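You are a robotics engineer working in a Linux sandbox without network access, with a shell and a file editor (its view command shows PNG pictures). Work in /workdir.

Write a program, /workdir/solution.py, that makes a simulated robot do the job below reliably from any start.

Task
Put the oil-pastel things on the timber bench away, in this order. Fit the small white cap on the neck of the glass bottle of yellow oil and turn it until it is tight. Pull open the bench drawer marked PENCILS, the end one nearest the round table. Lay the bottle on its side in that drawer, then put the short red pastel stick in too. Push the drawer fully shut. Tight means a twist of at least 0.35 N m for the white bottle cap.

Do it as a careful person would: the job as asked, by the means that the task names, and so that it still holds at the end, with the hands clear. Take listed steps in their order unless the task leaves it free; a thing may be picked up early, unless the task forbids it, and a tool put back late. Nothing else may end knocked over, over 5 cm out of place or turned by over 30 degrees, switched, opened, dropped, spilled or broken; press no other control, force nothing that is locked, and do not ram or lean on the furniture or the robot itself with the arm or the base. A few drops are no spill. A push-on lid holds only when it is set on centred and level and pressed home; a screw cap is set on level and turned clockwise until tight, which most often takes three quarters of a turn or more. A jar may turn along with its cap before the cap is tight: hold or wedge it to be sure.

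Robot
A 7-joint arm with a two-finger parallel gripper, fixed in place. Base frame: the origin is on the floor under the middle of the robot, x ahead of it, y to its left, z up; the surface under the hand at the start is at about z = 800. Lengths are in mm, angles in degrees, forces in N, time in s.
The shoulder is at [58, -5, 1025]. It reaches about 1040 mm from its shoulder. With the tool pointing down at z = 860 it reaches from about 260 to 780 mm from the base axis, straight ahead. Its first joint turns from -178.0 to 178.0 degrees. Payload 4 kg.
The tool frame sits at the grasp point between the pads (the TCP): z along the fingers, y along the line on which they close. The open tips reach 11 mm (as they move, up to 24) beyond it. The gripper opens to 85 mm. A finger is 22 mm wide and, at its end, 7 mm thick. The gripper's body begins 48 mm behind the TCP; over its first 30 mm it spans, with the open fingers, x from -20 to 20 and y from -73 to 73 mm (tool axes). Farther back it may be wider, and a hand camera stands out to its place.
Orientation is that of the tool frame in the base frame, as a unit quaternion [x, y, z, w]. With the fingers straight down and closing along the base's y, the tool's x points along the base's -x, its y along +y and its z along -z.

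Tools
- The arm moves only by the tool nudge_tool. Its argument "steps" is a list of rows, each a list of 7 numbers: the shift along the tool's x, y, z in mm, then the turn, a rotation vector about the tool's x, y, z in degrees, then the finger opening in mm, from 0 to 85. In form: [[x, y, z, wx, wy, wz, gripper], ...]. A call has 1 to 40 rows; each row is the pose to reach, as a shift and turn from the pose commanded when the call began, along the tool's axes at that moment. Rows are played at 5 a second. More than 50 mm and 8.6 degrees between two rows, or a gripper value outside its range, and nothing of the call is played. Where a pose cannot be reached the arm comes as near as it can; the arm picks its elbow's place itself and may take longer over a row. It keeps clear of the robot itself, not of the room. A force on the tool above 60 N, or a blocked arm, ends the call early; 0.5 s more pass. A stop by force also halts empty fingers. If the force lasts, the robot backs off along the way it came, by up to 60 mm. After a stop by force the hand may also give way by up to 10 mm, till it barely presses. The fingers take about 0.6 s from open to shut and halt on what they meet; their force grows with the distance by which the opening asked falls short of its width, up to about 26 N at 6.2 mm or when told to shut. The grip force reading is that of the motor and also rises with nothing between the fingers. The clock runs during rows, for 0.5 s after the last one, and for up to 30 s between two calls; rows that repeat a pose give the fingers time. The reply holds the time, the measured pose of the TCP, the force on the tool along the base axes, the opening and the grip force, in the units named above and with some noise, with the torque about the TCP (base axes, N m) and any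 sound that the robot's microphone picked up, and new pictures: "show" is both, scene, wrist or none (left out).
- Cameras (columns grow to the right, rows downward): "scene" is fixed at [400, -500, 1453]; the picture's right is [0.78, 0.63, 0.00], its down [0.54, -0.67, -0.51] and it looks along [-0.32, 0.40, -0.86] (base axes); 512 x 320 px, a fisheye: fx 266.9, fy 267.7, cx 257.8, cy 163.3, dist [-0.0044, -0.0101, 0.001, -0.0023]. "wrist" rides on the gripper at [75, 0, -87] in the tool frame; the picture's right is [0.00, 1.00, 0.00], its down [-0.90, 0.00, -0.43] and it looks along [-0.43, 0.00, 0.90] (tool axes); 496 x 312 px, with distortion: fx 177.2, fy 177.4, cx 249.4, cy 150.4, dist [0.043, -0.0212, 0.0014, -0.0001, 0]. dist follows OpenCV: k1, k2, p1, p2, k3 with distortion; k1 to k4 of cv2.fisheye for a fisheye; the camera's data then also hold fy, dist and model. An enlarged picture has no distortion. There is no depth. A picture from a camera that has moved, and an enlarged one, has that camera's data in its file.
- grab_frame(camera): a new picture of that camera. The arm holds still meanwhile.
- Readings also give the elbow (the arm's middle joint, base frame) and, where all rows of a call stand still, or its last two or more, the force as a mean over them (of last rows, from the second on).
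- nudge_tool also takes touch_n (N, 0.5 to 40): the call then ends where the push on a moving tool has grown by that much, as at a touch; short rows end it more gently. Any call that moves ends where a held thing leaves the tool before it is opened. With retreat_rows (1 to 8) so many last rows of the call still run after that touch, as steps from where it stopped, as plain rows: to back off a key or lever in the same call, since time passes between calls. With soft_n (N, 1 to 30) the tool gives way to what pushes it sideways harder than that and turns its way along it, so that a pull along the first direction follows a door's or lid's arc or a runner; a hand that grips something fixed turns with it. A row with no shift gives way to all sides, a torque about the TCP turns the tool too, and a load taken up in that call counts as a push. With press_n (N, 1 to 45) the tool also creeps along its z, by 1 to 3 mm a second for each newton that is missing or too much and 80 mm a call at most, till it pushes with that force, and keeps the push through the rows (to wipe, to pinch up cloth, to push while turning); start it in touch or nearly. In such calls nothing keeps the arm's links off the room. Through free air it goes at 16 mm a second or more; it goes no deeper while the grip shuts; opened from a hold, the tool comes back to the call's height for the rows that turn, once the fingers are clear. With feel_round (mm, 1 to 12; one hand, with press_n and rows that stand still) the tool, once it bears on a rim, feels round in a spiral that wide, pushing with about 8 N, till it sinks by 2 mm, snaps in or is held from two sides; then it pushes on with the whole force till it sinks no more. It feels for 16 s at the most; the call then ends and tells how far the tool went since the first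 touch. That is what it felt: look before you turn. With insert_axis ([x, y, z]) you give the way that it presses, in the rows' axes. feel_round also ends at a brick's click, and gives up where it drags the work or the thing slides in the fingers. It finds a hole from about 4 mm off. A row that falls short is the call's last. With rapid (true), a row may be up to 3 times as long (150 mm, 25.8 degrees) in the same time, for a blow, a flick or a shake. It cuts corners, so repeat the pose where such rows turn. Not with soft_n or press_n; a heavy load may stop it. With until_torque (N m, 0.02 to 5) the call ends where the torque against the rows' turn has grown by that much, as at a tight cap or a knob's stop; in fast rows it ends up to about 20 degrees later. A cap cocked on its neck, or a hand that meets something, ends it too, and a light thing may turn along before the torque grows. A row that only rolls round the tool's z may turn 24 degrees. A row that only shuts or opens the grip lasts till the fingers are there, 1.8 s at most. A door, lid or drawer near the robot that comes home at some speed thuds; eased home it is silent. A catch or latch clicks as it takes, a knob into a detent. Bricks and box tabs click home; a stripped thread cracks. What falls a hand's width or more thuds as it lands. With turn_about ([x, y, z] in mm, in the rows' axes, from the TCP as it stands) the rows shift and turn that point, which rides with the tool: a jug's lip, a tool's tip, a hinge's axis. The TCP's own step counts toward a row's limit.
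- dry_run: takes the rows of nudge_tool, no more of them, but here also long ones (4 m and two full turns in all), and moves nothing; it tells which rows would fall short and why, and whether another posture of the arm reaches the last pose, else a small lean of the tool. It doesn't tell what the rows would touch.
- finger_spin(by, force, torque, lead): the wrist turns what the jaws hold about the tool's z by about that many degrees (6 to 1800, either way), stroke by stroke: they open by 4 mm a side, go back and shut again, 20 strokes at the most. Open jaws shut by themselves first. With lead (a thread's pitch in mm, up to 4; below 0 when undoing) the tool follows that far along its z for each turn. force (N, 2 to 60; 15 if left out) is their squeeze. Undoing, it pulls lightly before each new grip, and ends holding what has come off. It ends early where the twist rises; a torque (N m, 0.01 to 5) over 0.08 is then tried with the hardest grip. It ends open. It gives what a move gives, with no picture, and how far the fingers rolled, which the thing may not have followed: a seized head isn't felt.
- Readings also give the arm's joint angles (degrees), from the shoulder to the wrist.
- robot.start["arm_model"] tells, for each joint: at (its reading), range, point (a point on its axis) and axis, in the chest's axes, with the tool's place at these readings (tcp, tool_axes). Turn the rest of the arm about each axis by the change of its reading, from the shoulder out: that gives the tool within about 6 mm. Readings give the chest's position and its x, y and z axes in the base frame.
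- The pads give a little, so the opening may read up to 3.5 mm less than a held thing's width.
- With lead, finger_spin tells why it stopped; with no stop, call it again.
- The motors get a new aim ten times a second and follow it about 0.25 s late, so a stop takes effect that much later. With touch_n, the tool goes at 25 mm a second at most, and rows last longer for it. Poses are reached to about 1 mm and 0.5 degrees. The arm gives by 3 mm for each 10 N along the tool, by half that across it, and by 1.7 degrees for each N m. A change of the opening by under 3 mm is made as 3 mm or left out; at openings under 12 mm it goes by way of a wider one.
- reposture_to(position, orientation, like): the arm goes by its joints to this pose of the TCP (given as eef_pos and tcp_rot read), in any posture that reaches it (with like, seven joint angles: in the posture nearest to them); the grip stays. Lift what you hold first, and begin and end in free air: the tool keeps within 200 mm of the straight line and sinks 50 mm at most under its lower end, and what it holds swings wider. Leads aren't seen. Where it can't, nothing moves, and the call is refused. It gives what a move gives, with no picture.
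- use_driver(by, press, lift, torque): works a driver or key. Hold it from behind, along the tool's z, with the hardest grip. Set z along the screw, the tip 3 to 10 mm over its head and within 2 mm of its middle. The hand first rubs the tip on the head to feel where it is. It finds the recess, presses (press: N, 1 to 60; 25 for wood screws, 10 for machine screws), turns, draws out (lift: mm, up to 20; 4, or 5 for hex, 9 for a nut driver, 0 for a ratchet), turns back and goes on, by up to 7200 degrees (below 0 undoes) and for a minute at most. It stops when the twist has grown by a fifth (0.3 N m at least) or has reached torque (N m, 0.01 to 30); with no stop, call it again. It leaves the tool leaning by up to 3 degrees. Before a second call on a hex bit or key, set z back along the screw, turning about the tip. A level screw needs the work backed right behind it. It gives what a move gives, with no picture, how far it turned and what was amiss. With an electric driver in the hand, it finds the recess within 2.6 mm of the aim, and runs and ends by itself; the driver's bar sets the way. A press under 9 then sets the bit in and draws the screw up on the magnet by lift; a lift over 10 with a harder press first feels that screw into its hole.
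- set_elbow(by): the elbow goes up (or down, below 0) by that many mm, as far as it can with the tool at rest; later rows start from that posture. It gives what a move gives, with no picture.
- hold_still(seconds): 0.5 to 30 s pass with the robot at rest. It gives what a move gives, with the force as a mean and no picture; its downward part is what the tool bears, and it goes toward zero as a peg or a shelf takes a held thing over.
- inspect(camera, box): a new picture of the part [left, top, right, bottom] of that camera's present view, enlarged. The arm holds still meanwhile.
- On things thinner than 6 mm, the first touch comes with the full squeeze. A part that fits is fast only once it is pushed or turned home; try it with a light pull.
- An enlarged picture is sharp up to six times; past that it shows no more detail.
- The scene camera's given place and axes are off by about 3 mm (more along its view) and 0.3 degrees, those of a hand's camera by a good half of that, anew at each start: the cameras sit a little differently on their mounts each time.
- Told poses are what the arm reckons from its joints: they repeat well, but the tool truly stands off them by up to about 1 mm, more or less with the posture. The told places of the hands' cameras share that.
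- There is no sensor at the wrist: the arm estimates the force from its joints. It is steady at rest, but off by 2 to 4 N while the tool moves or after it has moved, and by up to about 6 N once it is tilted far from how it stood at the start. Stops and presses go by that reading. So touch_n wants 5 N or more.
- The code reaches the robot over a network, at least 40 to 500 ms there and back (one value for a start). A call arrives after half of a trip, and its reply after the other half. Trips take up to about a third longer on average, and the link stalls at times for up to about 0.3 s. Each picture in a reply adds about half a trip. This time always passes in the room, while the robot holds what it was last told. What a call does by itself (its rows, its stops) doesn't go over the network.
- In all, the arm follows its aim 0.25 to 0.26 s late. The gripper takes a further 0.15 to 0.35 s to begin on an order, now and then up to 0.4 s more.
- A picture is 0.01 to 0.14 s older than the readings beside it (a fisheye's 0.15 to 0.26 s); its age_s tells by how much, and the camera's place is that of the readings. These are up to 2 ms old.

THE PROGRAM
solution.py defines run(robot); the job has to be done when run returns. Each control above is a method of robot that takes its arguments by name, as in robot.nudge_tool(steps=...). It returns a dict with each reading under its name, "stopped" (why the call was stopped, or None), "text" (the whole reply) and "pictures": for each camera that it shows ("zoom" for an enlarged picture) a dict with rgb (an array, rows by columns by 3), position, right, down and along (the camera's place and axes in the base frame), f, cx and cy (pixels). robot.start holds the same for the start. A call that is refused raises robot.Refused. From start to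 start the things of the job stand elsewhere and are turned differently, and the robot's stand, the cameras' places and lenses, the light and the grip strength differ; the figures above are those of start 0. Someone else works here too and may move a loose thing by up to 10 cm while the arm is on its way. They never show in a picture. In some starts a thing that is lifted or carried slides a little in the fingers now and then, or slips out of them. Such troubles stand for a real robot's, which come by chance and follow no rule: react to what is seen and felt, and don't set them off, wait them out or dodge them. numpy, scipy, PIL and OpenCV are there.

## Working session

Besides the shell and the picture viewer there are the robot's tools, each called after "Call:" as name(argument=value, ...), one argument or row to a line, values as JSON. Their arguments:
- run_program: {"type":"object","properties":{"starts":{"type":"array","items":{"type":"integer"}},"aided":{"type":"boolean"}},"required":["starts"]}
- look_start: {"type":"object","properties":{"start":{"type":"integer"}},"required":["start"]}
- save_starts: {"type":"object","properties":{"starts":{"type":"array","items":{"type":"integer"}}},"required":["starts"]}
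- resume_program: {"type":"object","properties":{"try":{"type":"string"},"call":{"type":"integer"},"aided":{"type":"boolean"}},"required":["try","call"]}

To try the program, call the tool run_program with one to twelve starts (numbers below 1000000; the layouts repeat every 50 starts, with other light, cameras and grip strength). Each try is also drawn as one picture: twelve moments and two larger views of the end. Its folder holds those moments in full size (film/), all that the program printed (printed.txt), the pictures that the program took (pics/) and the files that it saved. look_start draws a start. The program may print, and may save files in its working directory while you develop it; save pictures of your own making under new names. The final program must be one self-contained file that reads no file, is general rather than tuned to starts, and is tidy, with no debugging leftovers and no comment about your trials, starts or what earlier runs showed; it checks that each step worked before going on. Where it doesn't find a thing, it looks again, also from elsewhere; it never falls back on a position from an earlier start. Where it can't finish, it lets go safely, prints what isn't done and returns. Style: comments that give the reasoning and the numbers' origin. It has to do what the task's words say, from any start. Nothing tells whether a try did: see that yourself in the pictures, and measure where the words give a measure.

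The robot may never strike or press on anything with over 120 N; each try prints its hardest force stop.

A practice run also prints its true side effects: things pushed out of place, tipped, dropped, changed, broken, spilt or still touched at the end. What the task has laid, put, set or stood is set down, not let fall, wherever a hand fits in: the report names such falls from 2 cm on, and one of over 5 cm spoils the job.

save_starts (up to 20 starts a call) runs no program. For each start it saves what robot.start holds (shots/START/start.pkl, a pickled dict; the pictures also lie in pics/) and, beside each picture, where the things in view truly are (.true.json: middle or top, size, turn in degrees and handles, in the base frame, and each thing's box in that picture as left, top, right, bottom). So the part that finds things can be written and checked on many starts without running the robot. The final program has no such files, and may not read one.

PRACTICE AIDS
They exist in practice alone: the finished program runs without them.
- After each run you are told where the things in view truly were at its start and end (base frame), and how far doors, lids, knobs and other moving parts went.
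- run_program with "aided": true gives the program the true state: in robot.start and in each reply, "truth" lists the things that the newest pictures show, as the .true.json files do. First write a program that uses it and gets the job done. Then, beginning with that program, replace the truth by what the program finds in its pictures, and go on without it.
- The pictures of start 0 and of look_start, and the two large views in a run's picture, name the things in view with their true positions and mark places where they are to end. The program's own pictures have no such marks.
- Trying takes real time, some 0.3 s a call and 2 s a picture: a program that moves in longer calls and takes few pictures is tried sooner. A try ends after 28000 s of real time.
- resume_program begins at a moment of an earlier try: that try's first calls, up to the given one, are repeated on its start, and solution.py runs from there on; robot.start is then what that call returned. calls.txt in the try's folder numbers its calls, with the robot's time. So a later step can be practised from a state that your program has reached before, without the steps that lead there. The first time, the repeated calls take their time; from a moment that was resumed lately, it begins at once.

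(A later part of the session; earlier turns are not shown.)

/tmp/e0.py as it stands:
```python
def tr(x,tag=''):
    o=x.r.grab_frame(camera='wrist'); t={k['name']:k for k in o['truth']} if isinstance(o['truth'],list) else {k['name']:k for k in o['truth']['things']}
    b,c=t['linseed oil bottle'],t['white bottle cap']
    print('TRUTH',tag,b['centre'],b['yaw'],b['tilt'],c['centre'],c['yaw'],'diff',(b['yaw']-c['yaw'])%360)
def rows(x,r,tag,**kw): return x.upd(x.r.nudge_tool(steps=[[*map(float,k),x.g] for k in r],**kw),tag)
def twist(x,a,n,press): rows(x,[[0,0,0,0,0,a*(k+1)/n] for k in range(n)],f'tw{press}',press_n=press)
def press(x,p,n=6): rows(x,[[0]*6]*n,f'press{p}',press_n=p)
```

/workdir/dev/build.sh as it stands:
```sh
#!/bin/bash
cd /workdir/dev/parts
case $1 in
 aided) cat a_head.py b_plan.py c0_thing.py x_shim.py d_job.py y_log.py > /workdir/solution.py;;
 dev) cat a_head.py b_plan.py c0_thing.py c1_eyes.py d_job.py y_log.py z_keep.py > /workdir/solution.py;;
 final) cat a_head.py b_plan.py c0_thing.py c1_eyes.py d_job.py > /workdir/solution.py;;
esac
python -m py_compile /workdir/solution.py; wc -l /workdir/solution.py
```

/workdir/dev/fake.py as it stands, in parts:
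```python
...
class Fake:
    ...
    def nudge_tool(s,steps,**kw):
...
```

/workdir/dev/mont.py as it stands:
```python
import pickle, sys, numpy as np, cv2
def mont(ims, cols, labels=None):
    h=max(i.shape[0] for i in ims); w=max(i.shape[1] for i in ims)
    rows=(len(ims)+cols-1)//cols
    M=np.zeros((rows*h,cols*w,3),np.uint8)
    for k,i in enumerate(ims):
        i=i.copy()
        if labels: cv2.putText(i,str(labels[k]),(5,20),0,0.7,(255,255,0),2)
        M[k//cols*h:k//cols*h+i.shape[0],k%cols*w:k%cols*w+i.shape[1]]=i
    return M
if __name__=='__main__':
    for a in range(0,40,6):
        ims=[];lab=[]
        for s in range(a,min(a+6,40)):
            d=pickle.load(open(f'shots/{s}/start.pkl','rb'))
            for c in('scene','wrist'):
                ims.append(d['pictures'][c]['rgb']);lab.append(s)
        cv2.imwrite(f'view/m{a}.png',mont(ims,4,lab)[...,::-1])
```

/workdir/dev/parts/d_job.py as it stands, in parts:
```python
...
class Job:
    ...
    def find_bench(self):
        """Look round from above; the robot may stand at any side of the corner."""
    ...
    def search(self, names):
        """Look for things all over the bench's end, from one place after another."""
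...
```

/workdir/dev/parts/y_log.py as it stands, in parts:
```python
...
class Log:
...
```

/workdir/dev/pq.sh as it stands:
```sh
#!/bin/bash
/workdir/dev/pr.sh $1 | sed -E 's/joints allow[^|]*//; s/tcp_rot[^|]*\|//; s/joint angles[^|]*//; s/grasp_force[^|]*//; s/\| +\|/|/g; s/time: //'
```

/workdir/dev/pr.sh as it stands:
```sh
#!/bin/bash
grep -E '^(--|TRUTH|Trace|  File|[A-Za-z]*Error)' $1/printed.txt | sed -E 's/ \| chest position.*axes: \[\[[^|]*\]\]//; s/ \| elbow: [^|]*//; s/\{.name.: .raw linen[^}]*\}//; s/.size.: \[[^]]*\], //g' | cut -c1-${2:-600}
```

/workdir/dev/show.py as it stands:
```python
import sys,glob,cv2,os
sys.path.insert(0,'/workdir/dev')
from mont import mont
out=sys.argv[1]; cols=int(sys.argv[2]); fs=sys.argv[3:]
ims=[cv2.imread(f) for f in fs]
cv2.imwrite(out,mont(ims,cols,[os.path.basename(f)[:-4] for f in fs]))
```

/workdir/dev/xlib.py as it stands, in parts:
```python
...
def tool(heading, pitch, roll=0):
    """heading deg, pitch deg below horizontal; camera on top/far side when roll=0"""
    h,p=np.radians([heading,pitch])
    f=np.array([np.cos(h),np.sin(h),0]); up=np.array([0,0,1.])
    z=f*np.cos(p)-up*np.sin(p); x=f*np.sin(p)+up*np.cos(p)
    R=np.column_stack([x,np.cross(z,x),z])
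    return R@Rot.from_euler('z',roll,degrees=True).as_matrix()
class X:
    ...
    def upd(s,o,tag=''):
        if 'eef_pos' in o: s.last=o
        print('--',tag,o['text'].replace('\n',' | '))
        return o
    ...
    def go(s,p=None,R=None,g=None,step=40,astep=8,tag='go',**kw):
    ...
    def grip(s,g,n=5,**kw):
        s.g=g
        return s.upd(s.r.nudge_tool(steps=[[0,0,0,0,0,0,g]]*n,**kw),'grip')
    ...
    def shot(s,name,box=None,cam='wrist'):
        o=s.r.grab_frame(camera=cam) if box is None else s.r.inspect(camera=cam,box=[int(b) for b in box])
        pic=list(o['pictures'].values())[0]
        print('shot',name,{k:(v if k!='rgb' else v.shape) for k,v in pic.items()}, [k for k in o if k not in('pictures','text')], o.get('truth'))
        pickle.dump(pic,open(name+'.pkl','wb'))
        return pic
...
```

Call:
resume_program(
  try="011_start0",
  call=83,
  aided=true,
)

```text
start 0: the program ran to its end; ended at 163 s after 23 calls; force stops 0; side effects: oil bottle/cap is still touched; picture: runs/013_start0/film.png
truly, at the start (base frame, mm): linseed oil bottle middle [735.0, 289.0, 871.0], turned -102.0 degrees; pencils drawer middle [647.0, 367.0, 670.0], slid to 0.0 (shut 0.0, open 340.0); dark red pastel middle [596.0, 151.0, 806.0], turned -102.0 degrees
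truly, at the end (base frame, mm): linseed oil bottle middle [627.0, 309.0, 871.0], turned -165.0 degrees; pencils drawer middle [647.0, 367.0, 670.0], slid to 0.0 (shut 0.0, open 340.0); dark red pastel middle [596.0, 151.0, 806.0], turned -102.0 degrees; white bottle cap middle [627.0, 309.0, 935.0], turned 28.0 degrees; raw linen canvas middle [825.0, 50.0, 809.0], turned -88.0 degrees; rags drawer middle [647.0, 22.0, 670.0], slid to 0.0 (shut 0.0, open 340.0)
truly, parts that move: pencils drawer slides from 0 (shut) to 340 (open) mm: 0 at the start, 0 to 0 on the way, 0 at the end; rags drawer slides from 0 (shut) to 340 (open) mm: 0 at the start, 0 to 0 on the way, 0 at the end
'foot_top_z': [800.0, 812.0]}, {'name': 'white bottle cap', 'centre': [627.0, 309.0, 935.0], 'size': [34.0, 34.0, 22.0], 'yaw': 28.0, 'tilt': 0, 'foot_top_z': [924.0, 947.0]}, {'name': 'raw linen canvas', 'centre': [825.0, 50.0, 809.0], 'size': [240.0, 180.0, 18.0], 'yaw': -88.0, 'tilt': 0, 'foot_top_z': [800.0, 818.0]}, {'name': 'rags drawer', 'centre': [647.0, 22.0, 670.0], 'handles': [[425.0, 22.0, 690.0]], 'moves': 'slides', 'axis': [-1.0, 0.0, 0.0], 'now': 0.0, 'shut_open': [0.0, 340.0]}]
.....................................................................................................................................................................................................................................................................................................................................................................................................................................................................................................................................................................................................................................................................................................................................................................................................................................................................................................................................................................................................................................................................................................................................................................................................................................................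...........................................................................................................................................................................................................................................................................................................................................................................................................................................................................................................................................................................................................................................................................................................................................................................................................................
```

```bash
cd /workdir; dev/pq.sh runs/013_start0 | cut -c1-250; python dev/show.py view/a.png 2 runs/013_start0/pics/*zoom.png
```

```text
TRUTH  [626.0, 305.0, 871.0] -142.0 0 [626.0, 305.0, 936.0] 67.0 diff 151.0
-- go 134.8 | eef_pos: [624.6, 304.9, 979.7] |  force: [-0.3, 0.3, -0.2] | moment: [-0.15, 0.04, 0.09] | grip_width: 52.6 | | 
-- go 135.6 | eef_pos: [625.5, 305.4, 979.5] |  force: [-0.5, 0.3, -0.1] | moment: [-0.13, 0.02, 0.04] | grip_width: 52.6 | | 
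-- grip 137.9 | eef_pos: [625.3, 305.3, 980.4] |  force: [-0.6, 0.4, -0.2] | mean force: [-0.61, 0.38, -0.24] | moment: [-0.12, 0.01, 0.07] | grip_width: 25.6 | | 
-- go 138.8 | eef_pos: [625.3, 305.2, 980.4] |  force: [-0.5, 0.4, -0.2] | moment: [-0.13, 0.02, 0.05] | grip_width: 25.6 | | 
-- go 141.3 | eef_pos: [625.1, 304.5, 970.3] |  force: [0.8, 0.5, 1.5] | moment: [-0.15, 0.24, 0.14] | grip_width: 25.6 | | stopped in row 9: the force on the tool changed by as much as was asked; the commanded pose now lies on the row's line, as far
-- press15 143.4 | eef_pos: [625.2, 304.6, 969.9] |  force: [-1.2, -0.8, 14.7] | mean force: [-0.83, -0.68, 12.07] | moment: [-0.17, 0.35, 0.16] | grip_width: 25.9 | | 
-- tw15 145.9 | eef_pos: [625.8, 305.5, 969.6] |  force: [-0.5, 0.9, 14.1] | moment: [-0.43, 0.0, 0.1] | grip_width: 27.7 | | 
TRUTH  [626.0, 306.0, 871.0] -145.0 0 [626.0, 306.0, 936.0] 61.0 diff 154.0
-- press25 148.1 | eef_pos: [625.8, 305.3, 970.1] |  force: [-1.8, 0.3, 24.4] | mean force: [-1.74, 0.35, 22.75] | moment: [-0.48, 0.19, 0.05] | grip_width: 21.6 | | 
-- tw25 149.9 | eef_pos: [625.9, 306.5, 970.1] |  force: [-2.7, 2.1, 25.1] | moment: [-0.42, -0.09, 0.28] | grip_width: 21.6 | | 
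TRUTH  [626.0, 308.0, 871.0] -151.0 0 [626.0, 307.0, 936.0] 51.0 diff 158.0
-- press35 152.1 | eef_pos: [625.8, 306.7, 969.9] |  force: [-4.9, 0.6, 35.0] | mean force: [-4.6, 0.82, 33.01] | moment: [-0.46, 0.0, 0.17] | grip_width: 22.3 | | 
-- tw35 154.0 | eef_pos: [626.1, 306.9, 969.8] |  force: [-1.8, 1.0, 34.1] | moment: [-0.46, 0.12, 0.41] | grip_width: 22.3 | | 
TRUTH  [626.0, 309.0, 871.0] -155.0 0 [626.0, 309.0, 936.0] 43.0 diff 162.0
-- press42 156.2 | eef_pos: [626.5, 306.5, 969.7] |  force: [-3.5, -0.2, 42.0] | mean force: [-3.27, -0.02, 40.38] | moment: [-0.41, 0.27, 0.23] | grip_width: 23.0 | | 
-- tw42 158.7 | eef_pos: [628.5, 306.1, 964.9] |  force: [2.1, 0.5, 34.6] | moment: [-0.19, 0.38, 0.29] | grip_width: 42.5 | | 
TRUTH  [626.0, 309.0, 871.0] -156.0 0 [626.0, 309.0, 936.0] 41.0 diff 163.0
-- press45 160.8 | eef_pos: [627.2, 308.6, 929.7] |  force: [-0.5, 4.5, 17.1] | mean force: [1.03, 1.76, 26.21] | moment: [-0.05, -0.15, 0.13] | grip_width: 87.8 | | 
-- tw45 162.7 | eef_pos: [628.5, 309.5, 927.5] |  force: [-3.3, 1.1, 44.2] | moment: [-0.18, 0.22, 0.68] | grip_width: 88.9 | | 
TRUTH  [627.0, 309.0, 871.0] -165.0 0 [627.0, 309.0, 935.0] 28.0 diff 167.0
```

View /workdir/view/a.png

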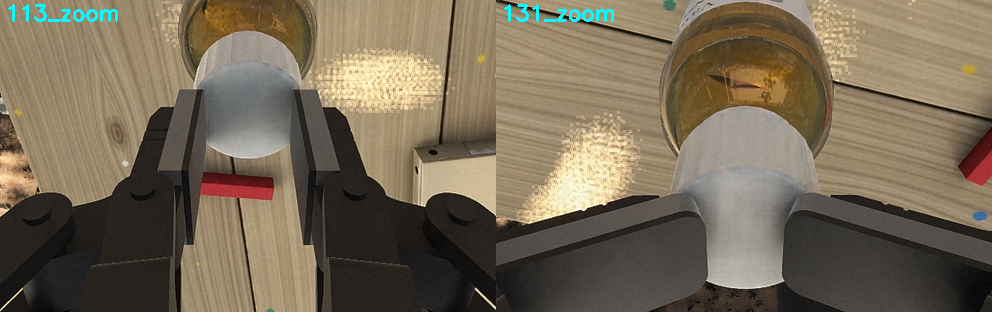

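```bash
cd /workdir; cat > /tmp/e.py <<'EOF'
def run(robot):
    x=X(robot); x.g=52; tr(x)
    R=tool(np.degrees(np.arctan2(x.R[1,0],x.R[0,0])),90)
    x.go([625,305,980],R,step=10); x.go([625,305,980],R); x.grip(0)
    x.go([625,305,980],R)
    x.go([625,305,962],R,step=2,touch_n=6); x.shot('a',[150,130,350,256])
    for p in (15,25,35,42,45):
        press(x,p); twist(x,14,6,p); tr(x)
    rows(x,[[0,0,1,0,0,0],[0,0,2,0,0,0],[0,0,2.5,0,0,0],[0,0,2.5,0,0,0]],'more')
    rows(x,[[0,0,0,0,0,2*k] for k in range(1,10)],'tw'); tr(x)
    x.shot('b',[150,130,350,256])
    print('.'*2000)
EOF
cat dev/xlib.py /tmp/e0.py /tmp/e.py > solution.py
```

```text
(no output)
```

Call:
resume_program(
  try="011_start0",
  call=83,
  aided=true,
)

```text
start 0: the program ran to its end; ended at 167 s after 26 calls; force stops 0; side effects: oil bottle/cap is still touched; picture: runs/014_start0/film.png
truly, at the start (base frame, mm): linseed oil bottle middle [735.0, 289.0, 871.0], turned -102.0 degrees; pencils drawer middle [647.0, 367.0, 670.0], slid to 0.0 (shut 0.0, open 340.0); dark red pastel middle [596.0, 151.0, 806.0], turned -102.0 degrees
truly, at the end (base frame, mm): linseed oil bottle middle [625.0, 307.0, 872.0], turned -145.0 degrees; pencils drawer middle [647.0, 367.0, 670.0], slid to 0.0 (shut 0.0, open 340.0); dark red pastel middle [596.0, 151.0, 806.0], turned -102.0 degrees; white bottle cap middle [625.0, 307.0, 936.0], turned 60.0 degrees; raw linen canvas middle [825.0, 50.0, 809.0], turned -88.0 degrees; rags drawer middle [647.0, 22.0, 670.0], slid to 0.0 (shut 0.0, open 340.0)
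truly, parts that move: pencils drawer slides from 0 (shut) to 340 (open) mm: 0 at the start, 0 to 0 on the way, 0 at the end; rags drawer slides from 0 (shut) to 340 (open) mm: 0 at the start, 0 to 0 on the way, 0 at the end
'foot_top_z': [800.0, 812.0]}, {'name': 'white bottle cap', 'centre': [625.0, 307.0, 936.0], 'size': [34.0, 34.0, 22.0], 'yaw': 60.0, 'tilt': 0, 'foot_top_z': [925.0, 947.0]}, {'name': 'raw linen canvas', 'centre': [825.0, 50.0, 809.0], 'size': [240.0, 180.0, 18.0], 'yaw': -88.0, 'tilt': 0, 'foot_top_z': [800.0, 818.0]}, {'name': 'rags drawer', 'centre': [647.0, 22.0, 670.0], 'handles': [[425.0, 22.0, 690.0]], 'moves': 'slides', 'axis': [-1.0, 0.0, 0.0], 'now': 0.0, 'shut_open': [0.0, 340.0]}]
...........................................................................................................................................................................................................................................................................................................................................................................................................................................................................................................................................................................................................................................................................................................................................................................................................................................................................................................................................................................................................................................................................................................................................................................................................................................................................................................................................................................................................................................................................................................................................................................................................................................................................................................................................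.....................................................................................................................................................................................................................................................................................................................................
```

```bash
cd /workdir; dev/pq.sh runs/014_start0 | cut -c1-250; python dev/show.py view/a.png 2 runs/014_start0/pics/*zoom.png
```

```text
TRUTH  [626.0, 305.0, 871.0] -142.0 0 [626.0, 305.0, 936.0] 67.0 diff 151.0
-- go 134.8 | eef_pos: [624.7, 304.8, 980.0] |  force: [-0.2, 0.2, -0.3] | moment: [-0.14, 0.06, 0.08] | grip_width: 52.6 | | 
-- go 135.7 | eef_pos: [625.5, 305.4, 979.8] |  force: [-0.5, 0.2, -0.1] | moment: [-0.14, 0.01, 0.03] | grip_width: 52.6 | | 
-- grip 138.2 | eef_pos: [625.5, 305.3, 979.8] |  force: [-0.4, 0.2, 0.0] | mean force: [-0.45, 0.17, -0.05] | moment: [-0.12, 0.02, 0.02] | grip_width: 0.0 | | 
-- go 139.1 | eef_pos: [624.9, 304.6, 980.0] |  force: [-0.4, 0.7, 0.0] | moment: [-0.22, -0.03, 0.03] | grip_width: 0.0 | | 
-- go 141.7 | eef_pos: [625.0, 304.6, 970.6] |  force: [-0.7, 0.1, 0.8] | moment: [-0.23, 0.0, 0.15] | grip_width: 0.0 | | stopped in row 9: the force on the tool changed by as much as was asked; the commanded pose now lies on the row's line, as far 
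-- press15 143.9 | eef_pos: [625.5, 304.9, 970.3] |  force: [-3.2, -1.0, 15.5] | mean force: [-2.47, -0.73, 12.18] | moment: [-0.32, -0.02, 0.16] | grip_width: 0.0 | | 
-- tw15 145.8 | eef_pos: [625.8, 305.1, 970.3] |  force: [-0.7, 1.1, 14.9] | moment: [-0.54, -0.07, 0.15] | grip_width: 0.0 | | 
TRUTH  [626.0, 305.0, 871.0] -142.0 0 [626.0, 305.0, 936.0] 67.0 diff 151.0
-- press25 147.9 | eef_pos: [625.9, 305.2, 970.1] |  force: [-1.9, -0.8, 25.2] | mean force: [-1.54, -0.54, 22.97] | moment: [-0.55, -0.03, 0.13] | grip_width: 0.0 | | 
-- tw25 149.8 | eef_pos: [627.3, 304.9, 970.1] |  force: [-1.0, 0.5, 24.7] | moment: [-0.54, -0.12, 0.19] | grip_width: 0.0 | | 
TRUTH  [626.0, 305.0, 871.0] -142.0 0 [626.0, 305.0, 936.0] 65.0 diff 153.0
-- press35 152.0 | eef_pos: [627.3, 305.0, 970.0] |  force: [-2.5, -1.2, 34.8] | mean force: [-2.19, -1.06, 33.0] | moment: [-0.64, -0.04, 0.14] | grip_width: 0.0 | | 
-- tw35 154.1 | eef_pos: [628.4, 303.7, 970.0] |  force: [0.1, -2.2, 34.7] | moment: [-0.66, 0.18, 0.26] | grip_width: 0.0 | | 
TRUTH  [626.0, 305.0, 871.0] -142.0 0 [625.0, 305.0, 936.0] 63.0 diff 155.0
-- press42 156.3 | eef_pos: [628.4, 303.7, 969.9] |  force: [-1.7, -3.0, 42.3] | mean force: [-1.37, -2.89, 40.65] | moment: [-0.7, 0.24, 0.16] | grip_width: 0.0 | | 
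-- tw42 158.2 | eef_pos: [629.4, 302.5, 970.1] |  force: [1.4, -4.6, 40.9] | moment: [-0.54, 0.41, 0.25] | grip_width: 0.0 | | 
TRUTH  [625.0, 306.0, 871.0] -143.0 0 [625.0, 306.0, 936.0] 62.0 diff 155.0
-- press45 160.4 | eef_pos: [629.4, 302.6, 970.0] |  force: [0.4, -4.9, 44.8] | mean force: [0.63, -4.88, 44.15] | moment: [-0.58, 0.47, 0.15] | grip_width: 0.0 | | 
-- tw45 162.2 | eef_pos: [630.3, 301.2, 969.8] |  force: [-0.3, -6.2, 45.0] | moment: [-0.58, 0.39, 0.37] | grip_width: 0.0 | | 
TRUTH  [625.0, 306.0, 871.0] -144.0 0 [625.0, 306.0, 936.0] 62.0 diff 154.0
-- more 164.0 | eef_pos: [630.3, 301.3, 969.8] |  force: [-1.2, -6.4, 48.9] | moment: [-0.59, 0.48, 0.26] | grip_width: 0.0 | | 
-- tw 166.5 | eef_pos: [630.2, 299.3, 970.1] |  force: [-2.3, -9.1, 49.0] | moment: [-0.41, 0.42, 0.33] | grip_width: 0.0 | | 
TRUTH  [625.0, 307.0, 872.0] -145.0 0 [625.0, 307.0, 936.0] 60.0 diff 155.0
```

```bash
cd /workdir; grep -E "^-- (grip|press15)" runs/014_start0/printed.txt | cut -c1-260; cat > dev/parts/z_collect.py <<'EOF'
def run(robot):
    np.set_printoptions(precision=1, suppress=True)
    job = Job(Log(robot))
    job.find_bench()
    job.search(["bottle", "cap", "pastel"])
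    job.hand.grip(0)
    print('GRIP', job.hand.reading['grasp_force'])
    print('.' * 400)
EOF
dev/build.sh aided; cat dev/parts/z_collect.py >> solution.py
```

```text
-- grip time: 138.2 | eef_pos: [625.5, 305.3, 979.8] | tcp_rot: [0.747, 0.664, 0.0, 0.001] | force: [-0.4, 0.2, 0.0] | mean force: [-0.45, 0.17, -0.05] | moment: [-0.12, 0.02, 0.02] | grip_width: 0.0 | grasp_force: 20.8 | joint angles: [16.8, 56.3, -43.8, 37.5
-- press15 time: 143.9 | eef_pos: [625.5, 304.9, 970.3] | tcp_rot: [0.748, 0.663, 0.004, 0.0] | force: [-3.2, -1.0, 15.5] | mean force: [-2.47, -0.73, 12.18] | moment: [-0.32, -0.02, 0.16] | grip_width: 0.0 | grasp_force: 16.0 | joint angles: [16.0, 56.1, -43.
1146 /workdir/solution.py
```

Call:
run_program(
  starts=[0,15,101,102,103,104,105,106,107,108,109,110],
  aided=true,
)

```text
start 0: the program ran to its end; ended at 25 s after 13 calls; force stops 0; side effects: none; picture: runs/015_start0/film.png
truly, at the start (base frame, mm): linseed oil bottle middle [735.0, 289.0, 871.0], turned -102.0 degrees; pencils drawer middle [647.0, 367.0, 670.0], slid to 0.0 (shut 0.0, open 340.0); dark red pastel middle [596.0, 151.0, 806.0], turned -102.0 degrees
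truly, at the end (base frame, mm): linseed oil bottle middle [735.0, 289.0, 871.0], turned -102.0 degrees; pencils drawer middle [647.0, 367.0, 670.0], slid to 0.0 (shut 0.0, open 340.0); dark red pastel middle [596.0, 151.0, 806.0], turned -102.0 degrees; white bottle cap middle [580.0, 550.0, 811.0], turned -90.0 degrees
truly, parts that move: pencils drawer slides from 0 (shut) to 340 (open) mm: 0 at the start, 0 to 0 on the way, 0 at the end
1 t8 reposture<travel<travel<find_bench p [290.1, 398.0, 1199.6] F [0.7, -0.6, -1.3] M [-0.01, -0.16, 0.27] w 85.3 0.1 j [52, -3, -7, 91, -1, 58, 2] 
3 t12 reposture<travel<travel<find_bench p [520.0, -0.4, 1199.7] F [-0.1, 2.4, -1.9] M [-0.54, -0.16, -0.11] w 85.3 0.0 j [0, -4, 1, 92, 0, 58, 1] 
5 t16 reposture<travel<travel<find_bench p [289.8, -398.5, 1200.2] F [-1.0, 1.1, -0.4] M [-0.15, -0.04, 0.17] w 85.3 0.1 j [-60, -4, 0, 91, 0, 58, 0] 
7 t19 reposture<reposture<travel<travel<look_from_above<search p [562.5, -129.3, 1162.8] F [-2.1, -0.3, -1.6] M [0.02, -0.42, 0.24] w 85.3 0.1 j [-19, 5, -5, 88, 1, 53, -1] 
8 t22 reposture<reposture<travel<travel<look_from_above<search p [550.1, 297.2, 1116.6] F [-2.1, 0.5, -0.8] M [-0.16, -0.41, 0.03] w 85.3 0.1 j [29, 14, -3, 86, 2, 49, -1] 
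13 t25 grip p [550.3, 296.7, 1116.9] F [-2.0, 0.6, -0.8] M [-0.18, -0.41, 0.05] w 0.0 18.9 j [29, 14, -3, 86, 1, 49, -1] mean force: [-2.02, 0.54, -0.77]
GRIP 18.9
................................................................................................................................................................................................................................................................................................................................................................................................................

start 15: the program ran to its end; ended at 25 s after 12 calls; force stops 0; side effects: none; picture: runs/015_start15/film.png
truly, at the start (base frame, mm): linseed oil bottle middle [591.0, -234.0, 871.0], turned 172.0 degrees; pencils drawer middle [697.0, -233.0, 670.0], slid to 0.0 (shut 0.0, open 340.0); dark red pastel middle [812.0, -126.0, 806.0], turned 171.0 degrees; white bottle cap middle [630.0, -50.0, 811.0], turned -90.0 degrees
truly, at the end (base frame, mm): linseed oil bottle middle [591.0, -234.0, 871.0], turned 172.0 degrees; pencils drawer middle [697.0, -233.0, 670.0], slid to 0.0 (shut 0.0, open 340.0); dark red pastel middle [812.0, -126.0, 806.0], turned 171.0 degrees; white bottle cap middle [630.0, -50.0, 811.0], turned -90.0 degrees
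truly, parts that move: pencils drawer slides from 0 (shut) to 340 (open) mm: 0 at the start, 0 to 0 on the way, 0 at the end
1 t8 reposture<travel<travel<find_bench p [290.3, -398.3, 1199.5] F [0.5, -1.0, 0.3] M [0.18, 0.23, 0.03] w 85.2 0.1 j [-55, -4, 5, 92, 0, 58, 0] 
3 t12 reposture<travel<travel<find_bench p [520.5, 0.7, 1200.1] F [-0.5, -1.1, -0.3] M [0.08, -0.24, 0.06] w 85.2 0.0 j [-2, -4, -2, 91, 0, 58, 0] 
5 t16 reposture<travel<travel<find_bench p [289.9, 399.1, 1199.6] F [0.7, -1.1, -1.1] M [0.11, -0.07, -0.04] w 85.2 0.0 j [50, -4, -9, 91, -1, 58, 1] 
7 t21 reposture<travel<travel<look_from_above<search p [582.5, -161.9, 1116.9] F [-0.6, -0.9, 0.0] M [0.04, -0.05, 0.17] w 85.2 0.0 j [-17, 10, 0, 90, 0, 48, 0] 
12 t25 grip p [582.6, -161.6, 1116.9] F [-0.7, -0.9, -0.1] M [0.06, -0.06, 0.17] w 0.0 27.2 j [-17, 10, 0, 90, 0, 48, 0] mean force: [-0.65, -0.85, -0.09]
GRIP 27.2
................................................................................................................................................................................................................................................................................................................................................................................................................

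start 101: the program ran to its end; ended at 21 s after 12 calls; force stops 0; side effects: none; picture: runs/015_start101/film.png
truly, at the start (base frame, mm): linseed oil bottle middle [665.0, -269.0, 871.0], turned -164.0 degrees; pencils drawer middle [682.0, -304.0, 670.0], slid to 0.0 (shut 0.0, open 340.0); dark red pastel middle [801.0, -351.0, 806.0], turned 90.0 degrees
truly, at the end (base frame, mm): linseed oil bottle middle [665.0, -269.0, 871.0], turned -164.0 degrees; pencils drawer middle [682.0, -304.0, 670.0], slid to 0.0 (shut 0.0, open 340.0); dark red pastel middle [801.0, -351.0, 806.0], turned 90.0 degrees; white bottle cap middle [764.0, -127.0, 811.0], turned -135.0 degrees
truly, parts that move: pencils drawer slides from 0 (shut) to 340 (open) mm: 0 at the start, 0 to 0 on the way, 0 at the end
1 t8 reposture<travel<travel<find_bench p [289.5, 398.5, 1200.6] F [1.4, 0.4, 0.3] M [-0.39, 0.22, -0.19] w 85.1 0.0 j [53, -4, -6, 91, -1, 58, 1] 
3 t12 reposture<travel<travel<find_bench p [519.8, -0.5, 1200.3] F [0.3, 1.5, 1.5] M [-0.34, 0.02, 0.01] w 85.1 0.0 j [5, -4, 5, 91, 0, 59, 0] 
5 t16 reposture<travel<travel<find_bench p [289.6, -398.5, 1200.1] F [0.5, 1.8, 0.0] M [-0.31, 0.31, -0.13] w 85.1 0.0 j [-60, -4, 1, 92, 0, 58, 1] 
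7 t18 reposture<travel<travel<look_from_above<search p [576.1, -250.5, 1116.3] F [0.0, 0.4, -0.1] M [-0.2, 0.15, 0.03] w 85.1 0.2 j [-28, 14, -2, 86, 1, 49, 0] 
12 t21 grip p [576.0, -250.7, 1116.4] F [0.1, 0.0, -0.2] M [-0.15, 0.14, 0.04] w 0.0 29.0 j [-28, 14, -2, 86, 1, 49, 0] mean force: [0.01, 0.03, -0.17]
GRIP 29.0
................................................................................................................................................................................................................................................................................................................................................................................................................

start 102: the program ran to its end; ended at 24 s after 13 calls; force stops 0; side effects: none; picture: runs/015_start102/film.png
truly, at the start (base frame, mm): linseed oil bottle middle [526.0, -724.0, 871.0], turned 31.0 degrees; pencils drawer middle [317.0, -647.0, 670.0], slid to 0.0 (shut 0.0, open 340.0); dark red pastel middle [213.0, -792.0, 806.0], turned -115.0 degrees
truly, at the end (base frame, mm): linseed oil bottle middle [526.0, -724.0, 871.0], turned 31.0 degrees; pencils drawer middle [317.0, -647.0, 670.0], slid to 0.0 (shut 0.0, open 340.0); dark red pastel middle [213.0, -792.0, 806.0], turned -115.0 degrees; white bottle cap middle [500.0, -580.0, 811.0], turned 180.0 degrees
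truly, parts that move: pencils drawer slides from 0 (shut) to 340 (open) mm: 0 at the start, 0 to 0 on the way, 0 at the end
1 t6 reposture<travel<travel<find_bench p [290.0, -398.3, 1200.1] F [0.8, 0.4, -1.0] M [-0.28, -0.02, -0.19] w 85.1 0.1 j [-61, -4, -1, 91, 0, 58, 1] 
3 t10 reposture<travel<travel<find_bench p [519.8, 0.4, 1200.4] F [-0.4, 1.2, 0.4] M [-0.22, -0.28, -0.01] w 85.1 0.1 j [-8, -3, -8, 91, -1, 58, 1] 
5 t14 reposture<travel<travel<find_bench p [290.0, 398.8, 1200.0] F [0.2, 0.8, -1.1] M [-0.12, -0.21, -0.07] w 85.1 0.0 j [53, -4, -6, 91, -1, 58, 1] 
7 t18 reposture<reposture<travel<travel<look_from_above<search p [579.8, -40.1, 1164.2] F [1.7, -0.1, 0.7] M [-0.07, 0.25, 0.03] w 85.1 0.0 j [-7, 6, -2, 88, -1, 54, 1] 
8 t22 reposture<reposture<travel<travel<look_from_above<search p [271.8, -537.1, 1116.9] F [-0.1, 0.5, 0.8] M [0.03, -0.06, 0.22] w 85.1 0.1 j [-68, 14, 2, 85, -1, 49, 1] 
13 t24 grip p [272.2, -537.0, 1117.1] F [-0.1, 0.5, 0.8] M [0.03, -0.05, 0.23] w 0.0 27.0 j [-67, 14, 2, 85, -1, 49, 1] mean force: [-0.14, 0.47, 0.76]
GRIP 27.0
................................................................................................................................................................................................................................................................................................................................................................................................................

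start 103: the program ran to its end; ended at 24 s after 12 calls; force stops 0; side effects: none; picture: runs/015_start103/film.png
truly, at the start (base frame, mm): linseed oil bottle middle [646.0, 342.0, 871.0], turned 48.0 degrees; pencils drawer middle [799.0, 328.0, 670.0], slid to 0.0 (shut 0.0, open 340.0); dark red pastel middle [868.0, 47.0, 806.0], turned -39.0 degrees
truly, at the end (base frame, mm): linseed oil bottle middle [646.0, 342.0, 871.0], turned 48.0 degrees; pencils drawer middle [799.0, 328.0, 670.0], slid to 0.0 (shut 0.0, open 340.0); dark red pastel middle [868.0, 47.0, 806.0], turned -39.0 degrees; white bottle cap middle [622.0, 410.0, 811.0], turned -45.0 degrees
truly, parts that move: pencils drawer slides from 0 (shut) to 340 (open) mm: 0 at the start, 0 to 0 on the way, 0 at the end
1 t9 reposture<travel<travel<find_bench p [290.0, -398.3, 1199.7] F [1.7, 1.5, -0.1] M [-0.33, 0.31, -0.32] w 85.1 0.1 j [-61, -4, -1, 92, 0, 58, 0] 
3 t13 reposture<travel<travel<find_bench p [519.9, 0.5, 1200.0] F [1.2, 1.1, -0.3] M [-0.28, 0.11, -0.05] w 85.1 0.0 j [-3, -4, -3, 92, 0, 58, 0] 
5 t17 reposture<travel<travel<find_bench p [289.9, 398.2, 1199.6] F [-0.6, 0.3, -2.1] M [-0.05, -0.22, 0.09] w 85.1 0.1 j [57, -4, -2, 92, -1, 58, 1] 
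7 t20 reposture<travel<travel<look_from_above<search p [664.5, 301.6, 1117.8] F [2.7, 0.6, -0.9] M [-0.11, 0.57, 0.13] w 85.1 0.0 j [26, 28, 0, 64, 0, 56, 1] 
12 t24 grip p [665.7, 301.6, 1116.1] F [2.5, 1.8, -0.9] M [-0.37, 0.44, 0.13] w 0.0 23.1 j [27, 28, 0, 64, 0, 56, 0] mean force: [2.46, 0.8, -0.31]
GRIP 23.1
................................................................................................................................................................................................................................................................................................................................................................................................................

start 104: the program ran to its end; ended at 24 s after 13 calls; force stops 0; side effects: none; picture: runs/015_start104/film.png
truly, at the start (base frame, mm): linseed oil bottle middle [554.0, -647.0, 871.0], turned -47.0 degrees; pencils drawer middle [618.0, -447.0, 670.0], slid to 0.0 (shut 0.0, open 340.0); dark red pastel middle [695.0, -315.0, 806.0], turned 164.0 degrees
truly, at the end (base frame, mm): linseed oil bottle middle [554.0, -647.0, 871.0], turned -47.0 degrees; pencils drawer middle [618.0, -447.0, 670.0], slid to 0.0 (shut 0.0, open 340.0); dark red pastel middle [695.0, -315.0, 806.0], turned 164.0 degrees; white bottle cap middle [800.0, -380.0, 811.0], turned 180.0 degrees; raw linen canvas middle [300.0, -625.0, 809.0], turned -178.0 degrees
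truly, parts that move: pencils drawer slides from 0 (shut) to 340 (open) mm: 0 at the start, 0 to 0 on the way, 0 at the end
1 t7 reposture<travel<travel<find_bench p [289.9, -398.6, 1200.2] F [-1.0, -0.9, 0.4] M [-0.06, -0.29, -0.23] w 85.1 0.1 j [-53, -4, 7, 92, 1, 58, -1] 
3 t11 reposture<travel<travel<find_bench p [520.1, 0.6, 1200.0] F [-0.9, 0.3, 1.9] M [0.02, 0.0, 0.07] w 85.1 0.1 j [-4, -4, -4, 92, 0, 58, 0] 
5 t14 reposture<travel<travel<find_bench p [289.8, 398.0, 1199.8] F [-0.4, 0.3, 1.0] M [0.04, 0.26, 0.03] w 85.1 0.1 j [54, -4, -6, 91, 0, 58, 0] 
7 t18 reposture<reposture<travel<travel<look_from_above<search p [580.0, 85.5, 1163.8] F [-0.5, -0.1, 0.9] M [-0.06, 0.12, 0.12] w 85.1 0.2 j [10, 6, 2, 87, -2, 54, 1] 
8 t21 reposture<reposture<travel<travel<look_from_above<search p [505.7, -385.6, 1116.0] F [-1.2, -1.0, -0.5] M [0.07, -0.24, 0.18] w 85.1 0.2 j [-40, 16, 2, 83, -1, 50, 1] 
13 t24 grip p [505.8, -385.6, 1116.8] F [-1.4, -0.6, 0.3] M [0.02, -0.15, 0.14] w 0.0 30.4 j [-40, 16, 2, 83, -1, 50, 1] mean force: [-1.49, -0.6, 0.41]
GRIP 30.4
................................................................................................................................................................................................................................................................................................................................................................................................................

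start 105: the program ran to its end; ended at 24 s after 13 calls; force stops 0; side effects: none; picture: runs/015_start105/film.png
truly, at the start (base frame, mm): linseed oil bottle middle [789.0, 367.0, 871.0], turned -77.0 degrees; pencils drawer middle [747.0, 317.0, 670.0], slid to 0.0 (shut 0.0, open 340.0); dark red pastel middle [652.0, 419.0, 806.0], turned 62.0 degrees
truly, at the end (base frame, mm): linseed oil bottle middle [789.0, 367.0, 871.0], turned -77.0 degrees; pencils drawer middle [747.0, 317.0, 670.0], slid to 0.0 (shut 0.0, open 340.0); dark red pastel middle [652.0, 419.0, 806.0], turned 62.0 degrees; white bottle cap middle [680.0, 500.0, 811.0], turned -90.0 degrees
truly, parts that move: pencils drawer slides from 0 (shut) to 340 (open) mm: 0 at the start, 0 to 0 on the way, 0 at the end
1 t8 reposture<travel<travel<find_bench p [290.1, 398.2, 1200.1] F [3.9, 0.9, -0.9] M [-0.09, 0.59, 0.48] w 85.1 0.0 j [53, -4, -6, 91, -1, 58, 1] 
3 t11 reposture<travel<travel<find_bench p [520.3, -0.6, 1200.1] F [3.1, -0.8, 1.5] M [0.09, 0.37, 0.11] w 85.1 0.1 j [1, -4, 1, 92, -1, 58, 1] 
5 t15 reposture<travel<travel<find_bench p [289.5, -398.3, 1200.3] F [3.4, 0.3, 1.8] M [-0.01, 0.44, -0.14] w 85.1 0.1 j [-58, -4, 3, 92, 0, 58, 1] 
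7 t18 reposture<reposture<travel<travel<look_from_above<search p [586.4, -167.5, 1169.9] F [0.2, -0.3, -0.3] M [0.15, 0.06, 0.05] w 85.1 0.1 j [-19, 10, -2, 82, 1, 56, 0] 
8 t21 reposture<reposture<travel<travel<look_from_above<search p [640.3, 264.9, 1116.0] F [2.7, 0.9, 0.0] M [-0.24, 0.35, 0.09] w 85.1 0.0 j [24, 23, -1, 73, 1, 53, -1] 
13 t24 grip p [640.9, 264.3, 1116.5] F [2.8, -0.1, 0.1] M [-0.13, 0.36, 0.14] w 0.0 21.5 j [24, 23, -1, 73, 1, 53, 0] mean force: [2.64, -0.11, 0.19]
GRIP 21.5
................................................................................................................................................................................................................................................................................................................................................................................................................

start 106: the program ran to its end; ended at 21 s after 12 calls; force stops 0; side effects: none; picture: runs/015_start106/film.png
truly, at the start (base frame, mm): linseed oil bottle middle [760.0, 264.0, 871.0], turned 33.0 degrees; pencils drawer middle [753.0, 121.0, 670.0], slid to 0.0 (shut 0.0, open 340.0); dark red pastel middle [762.0, 90.0, 806.0], turned -106.0 degrees; raw linen canvas middle [654.0, -230.0, 809.0], turned -133.0 degrees
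truly, at the end (base frame, mm): linseed oil bottle middle [760.0, 264.0, 871.0], turned 33.0 degrees; pencils drawer middle [753.0, 121.0, 670.0], slid to 0.0 (shut 0.0, open 340.0); dark red pastel middle [762.0, 90.0, 806.0], turned -106.0 degrees; white bottle cap middle [834.0, 297.0, 811.0], turned -135.0 degrees; raw linen canvas middle [654.0, -230.0, 809.0], turned -133.0 degrees
truly, parts that move: pencils drawer slides from 0 (shut) to 340 (open) mm: 0 at the start, 0 to 0 on the way, 0 at the end
1 t8 reposture<travel<travel<find_bench p [290.1, 398.0, 1199.7] F [0.4, -1.1, 0.1] M [-0.19, -0.02, -0.08] w 85.3 0.1 j [52, -4, -7, 91, -1, 58, 1] 
3 t11 reposture<travel<travel<find_bench p [519.9, -0.5, 1200.1] F [-0.3, 1.1, 0.7] M [-0.36, 0.02, -0.17] w 85.3 0.0 j [-1, -4, -1, 92, 0, 58, 0] 
5 t15 reposture<travel<travel<find_bench p [289.3, -398.6, 1200.5] F [-0.1, 0.2, -0.2] M [0.08, 0.0, -0.07] w 85.3 0.0 j [-58, -4, 2, 92, 0, 58, 1] 
7 t19 reposture<travel<travel<look_from_above<search p [631.0, 75.3, 1116.3] F [-0.6, 0.2, 1.3] M [-0.25, -0.16, -0.18] w 85.3 0.0 j [6, 14, -2, 85, 1, 49, -1] 
12 t21 grip p [630.8, 74.8, 1116.7] F [-0.6, 0.2, 1.4] M [-0.25, -0.15, -0.18] w 0.0 29.9 j [6, 14, -2, 85, 1, 49, 0] mean force: [-0.59, 0.2, 1.33]
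GRIP 29.9
................................................................................................................................................................................................................................................................................................................................................................................................................

start 107: the program ran to its end; ended at 29 s after 13 calls; force stops 0; side effects: none; picture: runs/015_start107/film.png
truly, at the start (base frame, mm): linseed oil bottle middle [584.0, 517.0, 871.0], turned -109.0 degrees; pencils drawer middle [747.0, 317.0, 670.0], slid to 0.0 (shut 0.0, open 340.0); dark red pastel middle [686.0, 70.0, 806.0], turned -69.0 degrees
truly, at the end (base frame, mm): linseed oil bottle middle [584.0, 517.0, 871.0], turned -109.0 degrees; pencils drawer middle [747.0, 317.0, 670.0], slid to 0.0 (shut 0.0, open 340.0); dark red pastel middle [686.0, 70.0, 806.0], turned -69.0 degrees; white bottle cap middle [680.0, 500.0, 811.0], turned -90.0 degrees
truly, parts that move: pencils drawer slides from 0 (shut) to 340 (open) mm: 0 at the start, 0 to 0 on the way, 0 at the end
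1 t8 reposture<travel<travel<find_bench p [289.6, 398.4, 1200.0] F [-0.5, -0.2, 1.2] M [-0.02, 0.01, -0.01] w 85.2 0.0 j [55, -4, -5, 91, -1, 58, 1] 
3 t13 reposture<travel<travel<find_bench p [519.6, -0.3, 1200.0] F [-1.2, -2.0, 1.0] M [0.34, 0.07, 0.22] w 85.2 0.1 j [3, -4, 3, 92, 0, 58, 0] 
5 t17 reposture<travel<travel<find_bench p [289.1, -398.8, 1200.0] F [-0.1, -0.6, 1.5] M [0.39, 0.09, -0.07] w 85.2 0.0 j [-60, -4, 1, 92, -1, 58, 1] 
7 t21 reposture<reposture<travel<travel<look_from_above<search p [585.0, -168.6, 1169.1] F [0.2, -3.3, 0.5] M [0.43, -0.08, 0.15] w 85.2 0.1 j [-19, 10, -1, 82, 0, 55, 1] 
8 t24 reposture<reposture<travel<travel<look_from_above<search p [640.6, 265.0, 1116.9] F [0.1, -1.2, 1.1] M [0.14, 0.05, 0.13] w 85.2 0.1 j [24, 23, -1, 73, 1, 52, 0] 
13 t29 grip p [640.6, 264.6, 1117.0] F [0.2, -1.2, 1.1] M [0.14, 0.05, 0.15] w 0.0 20.6 j [24, 23, -1, 73, 1, 52, 0] mean force: [0.18, -1.21, 1.01]
GRIP 20.6
................................................................................................................................................................................................................................................................................................................................................................................................................

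start 108: the program ran to its end; ended at 26 s after 13 calls; force stops 0; side effects: none; picture: runs/015_start108/film.png
truly, at the start (base frame, mm): linseed oil bottle middle [205.0, 895.0, 871.0], turned -85.0 degrees; pencils drawer middle [233.0, 697.0, 670.0], slid to 0.0 (shut 0.0, open 340.0); dark red pastel middle [94.0, 725.0, 806.0], turned 30.0 degrees
truly, at the end (base frame, mm): linseed oil bottle middle [205.0, 895.0, 871.0], turned -85.0 degrees; pencils drawer middle [233.0, 697.0, 670.0], slid to 0.0 (shut 0.0, open 340.0); dark red pastel middle [94.0, 725.0, 806.0], turned 30.0 degrees; white bottle cap middle [50.0, 630.0, 811.0], turned 0.0 degrees
truly, parts that move: pencils drawer slides from 0 (shut) to 340 (open) mm: 0 at the start, 0 to 0 on the way, 0 at the end
1 t7 reposture<travel<travel<find_bench p [289.9, 398.8, 1200.0] F [-0.1, -1.1, -0.5] M [0.37, -0.14, -0.01] w 85.3 0.0 j [58, -4, -2, 91, 0, 58, 0] 
3 t11 reposture<travel<travel<find_bench p [519.9, -0.2, 1199.6] F [0.4, -1.2, -1.5] M [0.22, 0.14, 0.1] w 85.3 0.1 j [2, -4, 2, 92, 0, 58, 1] 
5 t15 reposture<travel<travel<find_bench p [289.2, -398.4, 1200.3] F [0.7, -1.6, -0.3] M [0.27, 0.26, 0.18] w 85.3 0.0 j [-59, -4, 1, 92, 0, 58, 0] 
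7 t19 reposture<reposture<travel<travel<look_from_above<search p [580.5, 86.2, 1159.7] F [1.6, -2.1, -1.4] M [0.34, 0.25, 0.41] w 85.3 0.0 j [0, 7, -13, 87, 6, 54, -4] 
8 t23 reposture<reposture<travel<travel<look_from_above<search p [178.0, 578.3, 1116.4] F [1.0, -2.1, -0.3] M [0.48, 0.04, -0.1] w 85.3 0.0 j [62, 18, -24, 82, 12, 50, -9] 
13 t26 grip p [178.2, 578.2, 1116.6] F [1.0, -2.1, -0.3] M [0.48, 0.03, -0.12] w 0.0 17.6 j [62, 18, -24, 82, 12, 50, -9] mean force: [1.01, -2.11, -0.29]
GRIP 17.6
................................................................................................................................................................................................................................................................................................................................................................................................................

start 109: the program ran to its end; ended at 28 s after 13 calls; force stops 0; side effects: none; picture: runs/015_start109/film.png
truly, at the start (base frame, mm): linseed oil bottle middle [808.0, -247.0, 871.0], turned -95.0 degrees; pencils drawer middle [753.0, -304.0, 670.0], slid to 0.0 (shut 0.0, open 340.0); dark red pastel middle [694.0, -443.0, 806.0], turned 121.0 degrees
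truly, at the end (base frame, mm): linseed oil bottle middle [808.0, -247.0, 871.0], turned -95.0 degrees; pencils drawer middle [753.0, -304.0, 670.0], slid to 0.0 (shut 0.0, open 340.0); dark red pastel middle [694.0, -443.0, 806.0], turned 121.0 degrees; white bottle cap middle [834.0, -127.0, 811.0], turned -135.0 degrees
truly, parts that move: pencils drawer slides from 0 (shut) to 340 (open) mm: 0 at the start, 0 to 0 on the way, 0 at the end
1 t8 reposture<travel<travel<find_bench p [290.3, -398.7, 1199.9] F [0.6, -0.5, 0.2] M [-0.16, 0.29, 0.01] w 85.1 0.0 j [-53, -4, 6, 91, 0, 59, 0] 
3 t12 reposture<travel<travel<find_bench p [519.8, 0.5, 1199.8] F [0.9, -0.8, 0.6] M [-0.07, 0.01, -0.04] w 85.1 0.1 j [-5, -4, -4, 91, 0, 58, 0] 
5 t17 reposture<travel<travel<find_bench p [289.9, 398.7, 1200.1] F [1.8, 1.0, -1.7] M [-0.23, 0.02, 0.11] w 85.1 0.1 j [53, -3, -7, 91, -1, 58, 1] 
7 t20 reposture<reposture<travel<travel<look_from_above<search p [585.7, 168.5, 1170.1] F [0.3, 0.5, 0.8] M [-0.28, 0.06, -0.1] w 85.1 0.0 j [14, 10, -4, 82, -1, 56, 0] 
8 t23 reposture<reposture<travel<travel<look_from_above<search p [644.7, -257.4, 1116.2] F [0.7, 0.7, 1.0] M [-0.22, 0.43, -0.18] w 85.1 0.1 j [-24, 23, 0, 73, -1, 53, 1] 
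13 t28 grip p [644.6, -257.2, 1116.5] F [0.5, -0.4, 0.8] M [-0.1, 0.32, 0.03] w 0.0 19.4 j [-24, 23, 0, 73, 0, 53, 0] mean force: [0.49, -0.26, 0.85]
GRIP 19.4
................................................................................................................................................................................................................................................................................................................................................................................................................

start 110: the program ran to its end; ended at 25 s after 13 calls; force stops 0; side effects: none; picture: runs/015_start110/film.png
truly, at the start (base frame, mm): linseed oil bottle middle [575.0, 255.0, 871.0], turned -150.0 degrees; pencils drawer middle [728.0, 328.0, 670.0], slid to 0.0 (shut 0.0, open 340.0); dark red pastel middle [766.0, 329.0, 806.0], turned 150.0 degrees; white bottle cap middle [552.0, 410.0, 811.0], turned -45.0 degrees
truly, at the end (base frame, mm): linseed oil bottle middle [575.0, 255.0, 871.0], turned -150.0 degrees; pencils drawer middle [728.0, 328.0, 670.0], slid to 0.0 (shut 0.0, open 340.0); dark red pastel middle [766.0, 329.0, 806.0], turned 150.0 degrees; white bottle cap middle [552.0, 410.0, 811.0], turned -45.0 degrees
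truly, parts that move: pencils drawer slides from 0 (shut) to 340 (open) mm: 0 at the start, 0 to 0 on the way, 0 at the end
1 t8 reposture<travel<travel<find_bench p [289.6, 398.3, 1200.2] F [0.0, 0.3, 1.1] M [0.07, -0.07, 0.07] w 85.3 0.1 j [56, -4, -3, 91, -1, 58, 1] 
3 t12 reposture<travel<travel<find_bench p [520.2, -0.1, 1199.8] F [0.7, -0.6, 0.3] M [0.15, 0.1, -0.05] w 85.3 0.0 j [6, -4, 6, 92, 0, 58, 0] 
5 t16 reposture<travel<travel<find_bench p [289.7, -398.1, 1200.0] F [3.2, 0.4, 0.0] M [0.07, 0.45, -0.34] w 85.3 0.0 j [-59, -4, 2, 92, -1, 58, 1] 
7 t19 reposture<reposture<travel<travel<look_from_above<search p [578.9, -144.5, 1166.1] F [2.0, -0.6, 0.8] M [0.02, 0.3, -0.12] w 85.3 0.0 j [-17, 8, -1, 85, 0, 54, 0] 
8 t22 reposture<reposture<travel<travel<look_from_above<search p [598.2, 296.2, 1116.8] F [0.0, -0.6, 0.6] M [0.24, -0.1, 0.07] w 85.3 0.0 j [28, 20, -1, 78, 1, 51, -1] 
13 t25 grip p [598.0, 296.1, 1117.1] F [-0.2, -0.1, 0.5] M [0.24, -0.09, -0.02] w 0.0 25.1 j [28, 20, -1, 78, 1, 51, 0] mean force: [-0.15, -0.11, 0.52]
GRIP 25.1
................................................................................................................................................................................................................................................................................................................................................................................................................
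```

```bash
cd /workdir; cat > /tmp/e0.py <<'EOF'
import builtins
_f=open('log.txt','w')
def print(*a): builtins.print(*a,file=_f,flush=True)
def tr(x,tag=''):
    o=x.r.grab_frame(camera='wrist'); t={k['name']:k for k in o['truth']} if isinstance(o['truth'],list) else {k['name']:k for k in o['truth']['things']}
    b,c=t['linseed oil bottle'],t['white bottle cap']
    print('TRUTH',tag,b['centre'],b['yaw'],b['tilt'],c['centre'],c['yaw'],'diff',(b['yaw']-c['yaw'])%360)
    return np.array(c['centre'])
def rows(x,r,tag,**kw): return x.upd(x.r.nudge_tool(steps=[[*map(float,k),x.g] for k in r],**kw),tag)
def twist(x,a,n,press): rows(x,[[0,0,0,0,0,a*(k+1)/n] for k in range(n)],f'tw{press}',press_n=press)
def press(x,p,n=6): rows(x,[[0]*6]*n,f'press{p}',press_n=p)
EOF
cat > /tmp/e.py <<'EOF'
def run(robot):
    x=X(robot); x.g=52; tr(x)
    R=tool(np.degrees(np.arctan2(x.R[1,0],x.R[0,0])),90)
    x.go([625,305,980],R,step=10); x.go([625,305,980],R); x.grip(19)
    x.go([625,305,980],R)
    x.go([625,305,962],R,step=2,touch_n=6)
    for p in (20,30,36,41,45):
        press(x,p); twist(x,12,6,p); tr(x)
    x.shot('b',[150,130,350,256])
EOF
cat dev/xlib.py /tmp/e0.py /tmp/e.py > solution.py; sed -i 's#\$1/printed.txt#$(ls $1/log.txt 2>/dev/null || echo $1/printed.txt)#' dev/pr.sh
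```

```text
(no output)
```

Call:
resume_program(
  try="011_start0",
  call=83,
  aided=true,
)

```text
start 0: the program ran to its end; ended at 163 s after 22 calls; force stops 0; side effects: oil bottle/cap is still touched; picture: runs/016_start0/film.png
truly, at the start (base frame, mm): linseed oil bottle middle [735.0, 289.0, 871.0], turned -102.0 degrees; pencils drawer middle [647.0, 367.0, 670.0], slid to 0.0 (shut 0.0, open 340.0); dark red pastel middle [596.0, 151.0, 806.0], turned -102.0 degrees
truly, at the end (base frame, mm): linseed oil bottle middle [627.0, 309.0, 871.0], turned -153.0 degrees; pencils drawer middle [647.0, 367.0, 670.0], slid to 0.0 (shut 0.0, open 340.0); dark red pastel middle [596.0, 151.0, 806.0], turned -102.0 degrees; white bottle cap middle [627.0, 309.0, 936.0], turned 45.0 degrees; raw linen canvas middle [825.0, 50.0, 809.0], turned -88.0 degrees; rags drawer middle [647.0, 22.0, 670.0], slid to 0.0 (shut 0.0, open 340.0)
truly, parts that move: pencils drawer slides from 0 (shut) to 340 (open) mm: 0 at the start, 0 to 0 on the way, 0 at the end; rags drawer slides from 0 (shut) to 340 (open) mm: 0 at the start, 0 to 0 on the way, 0 at the end
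```

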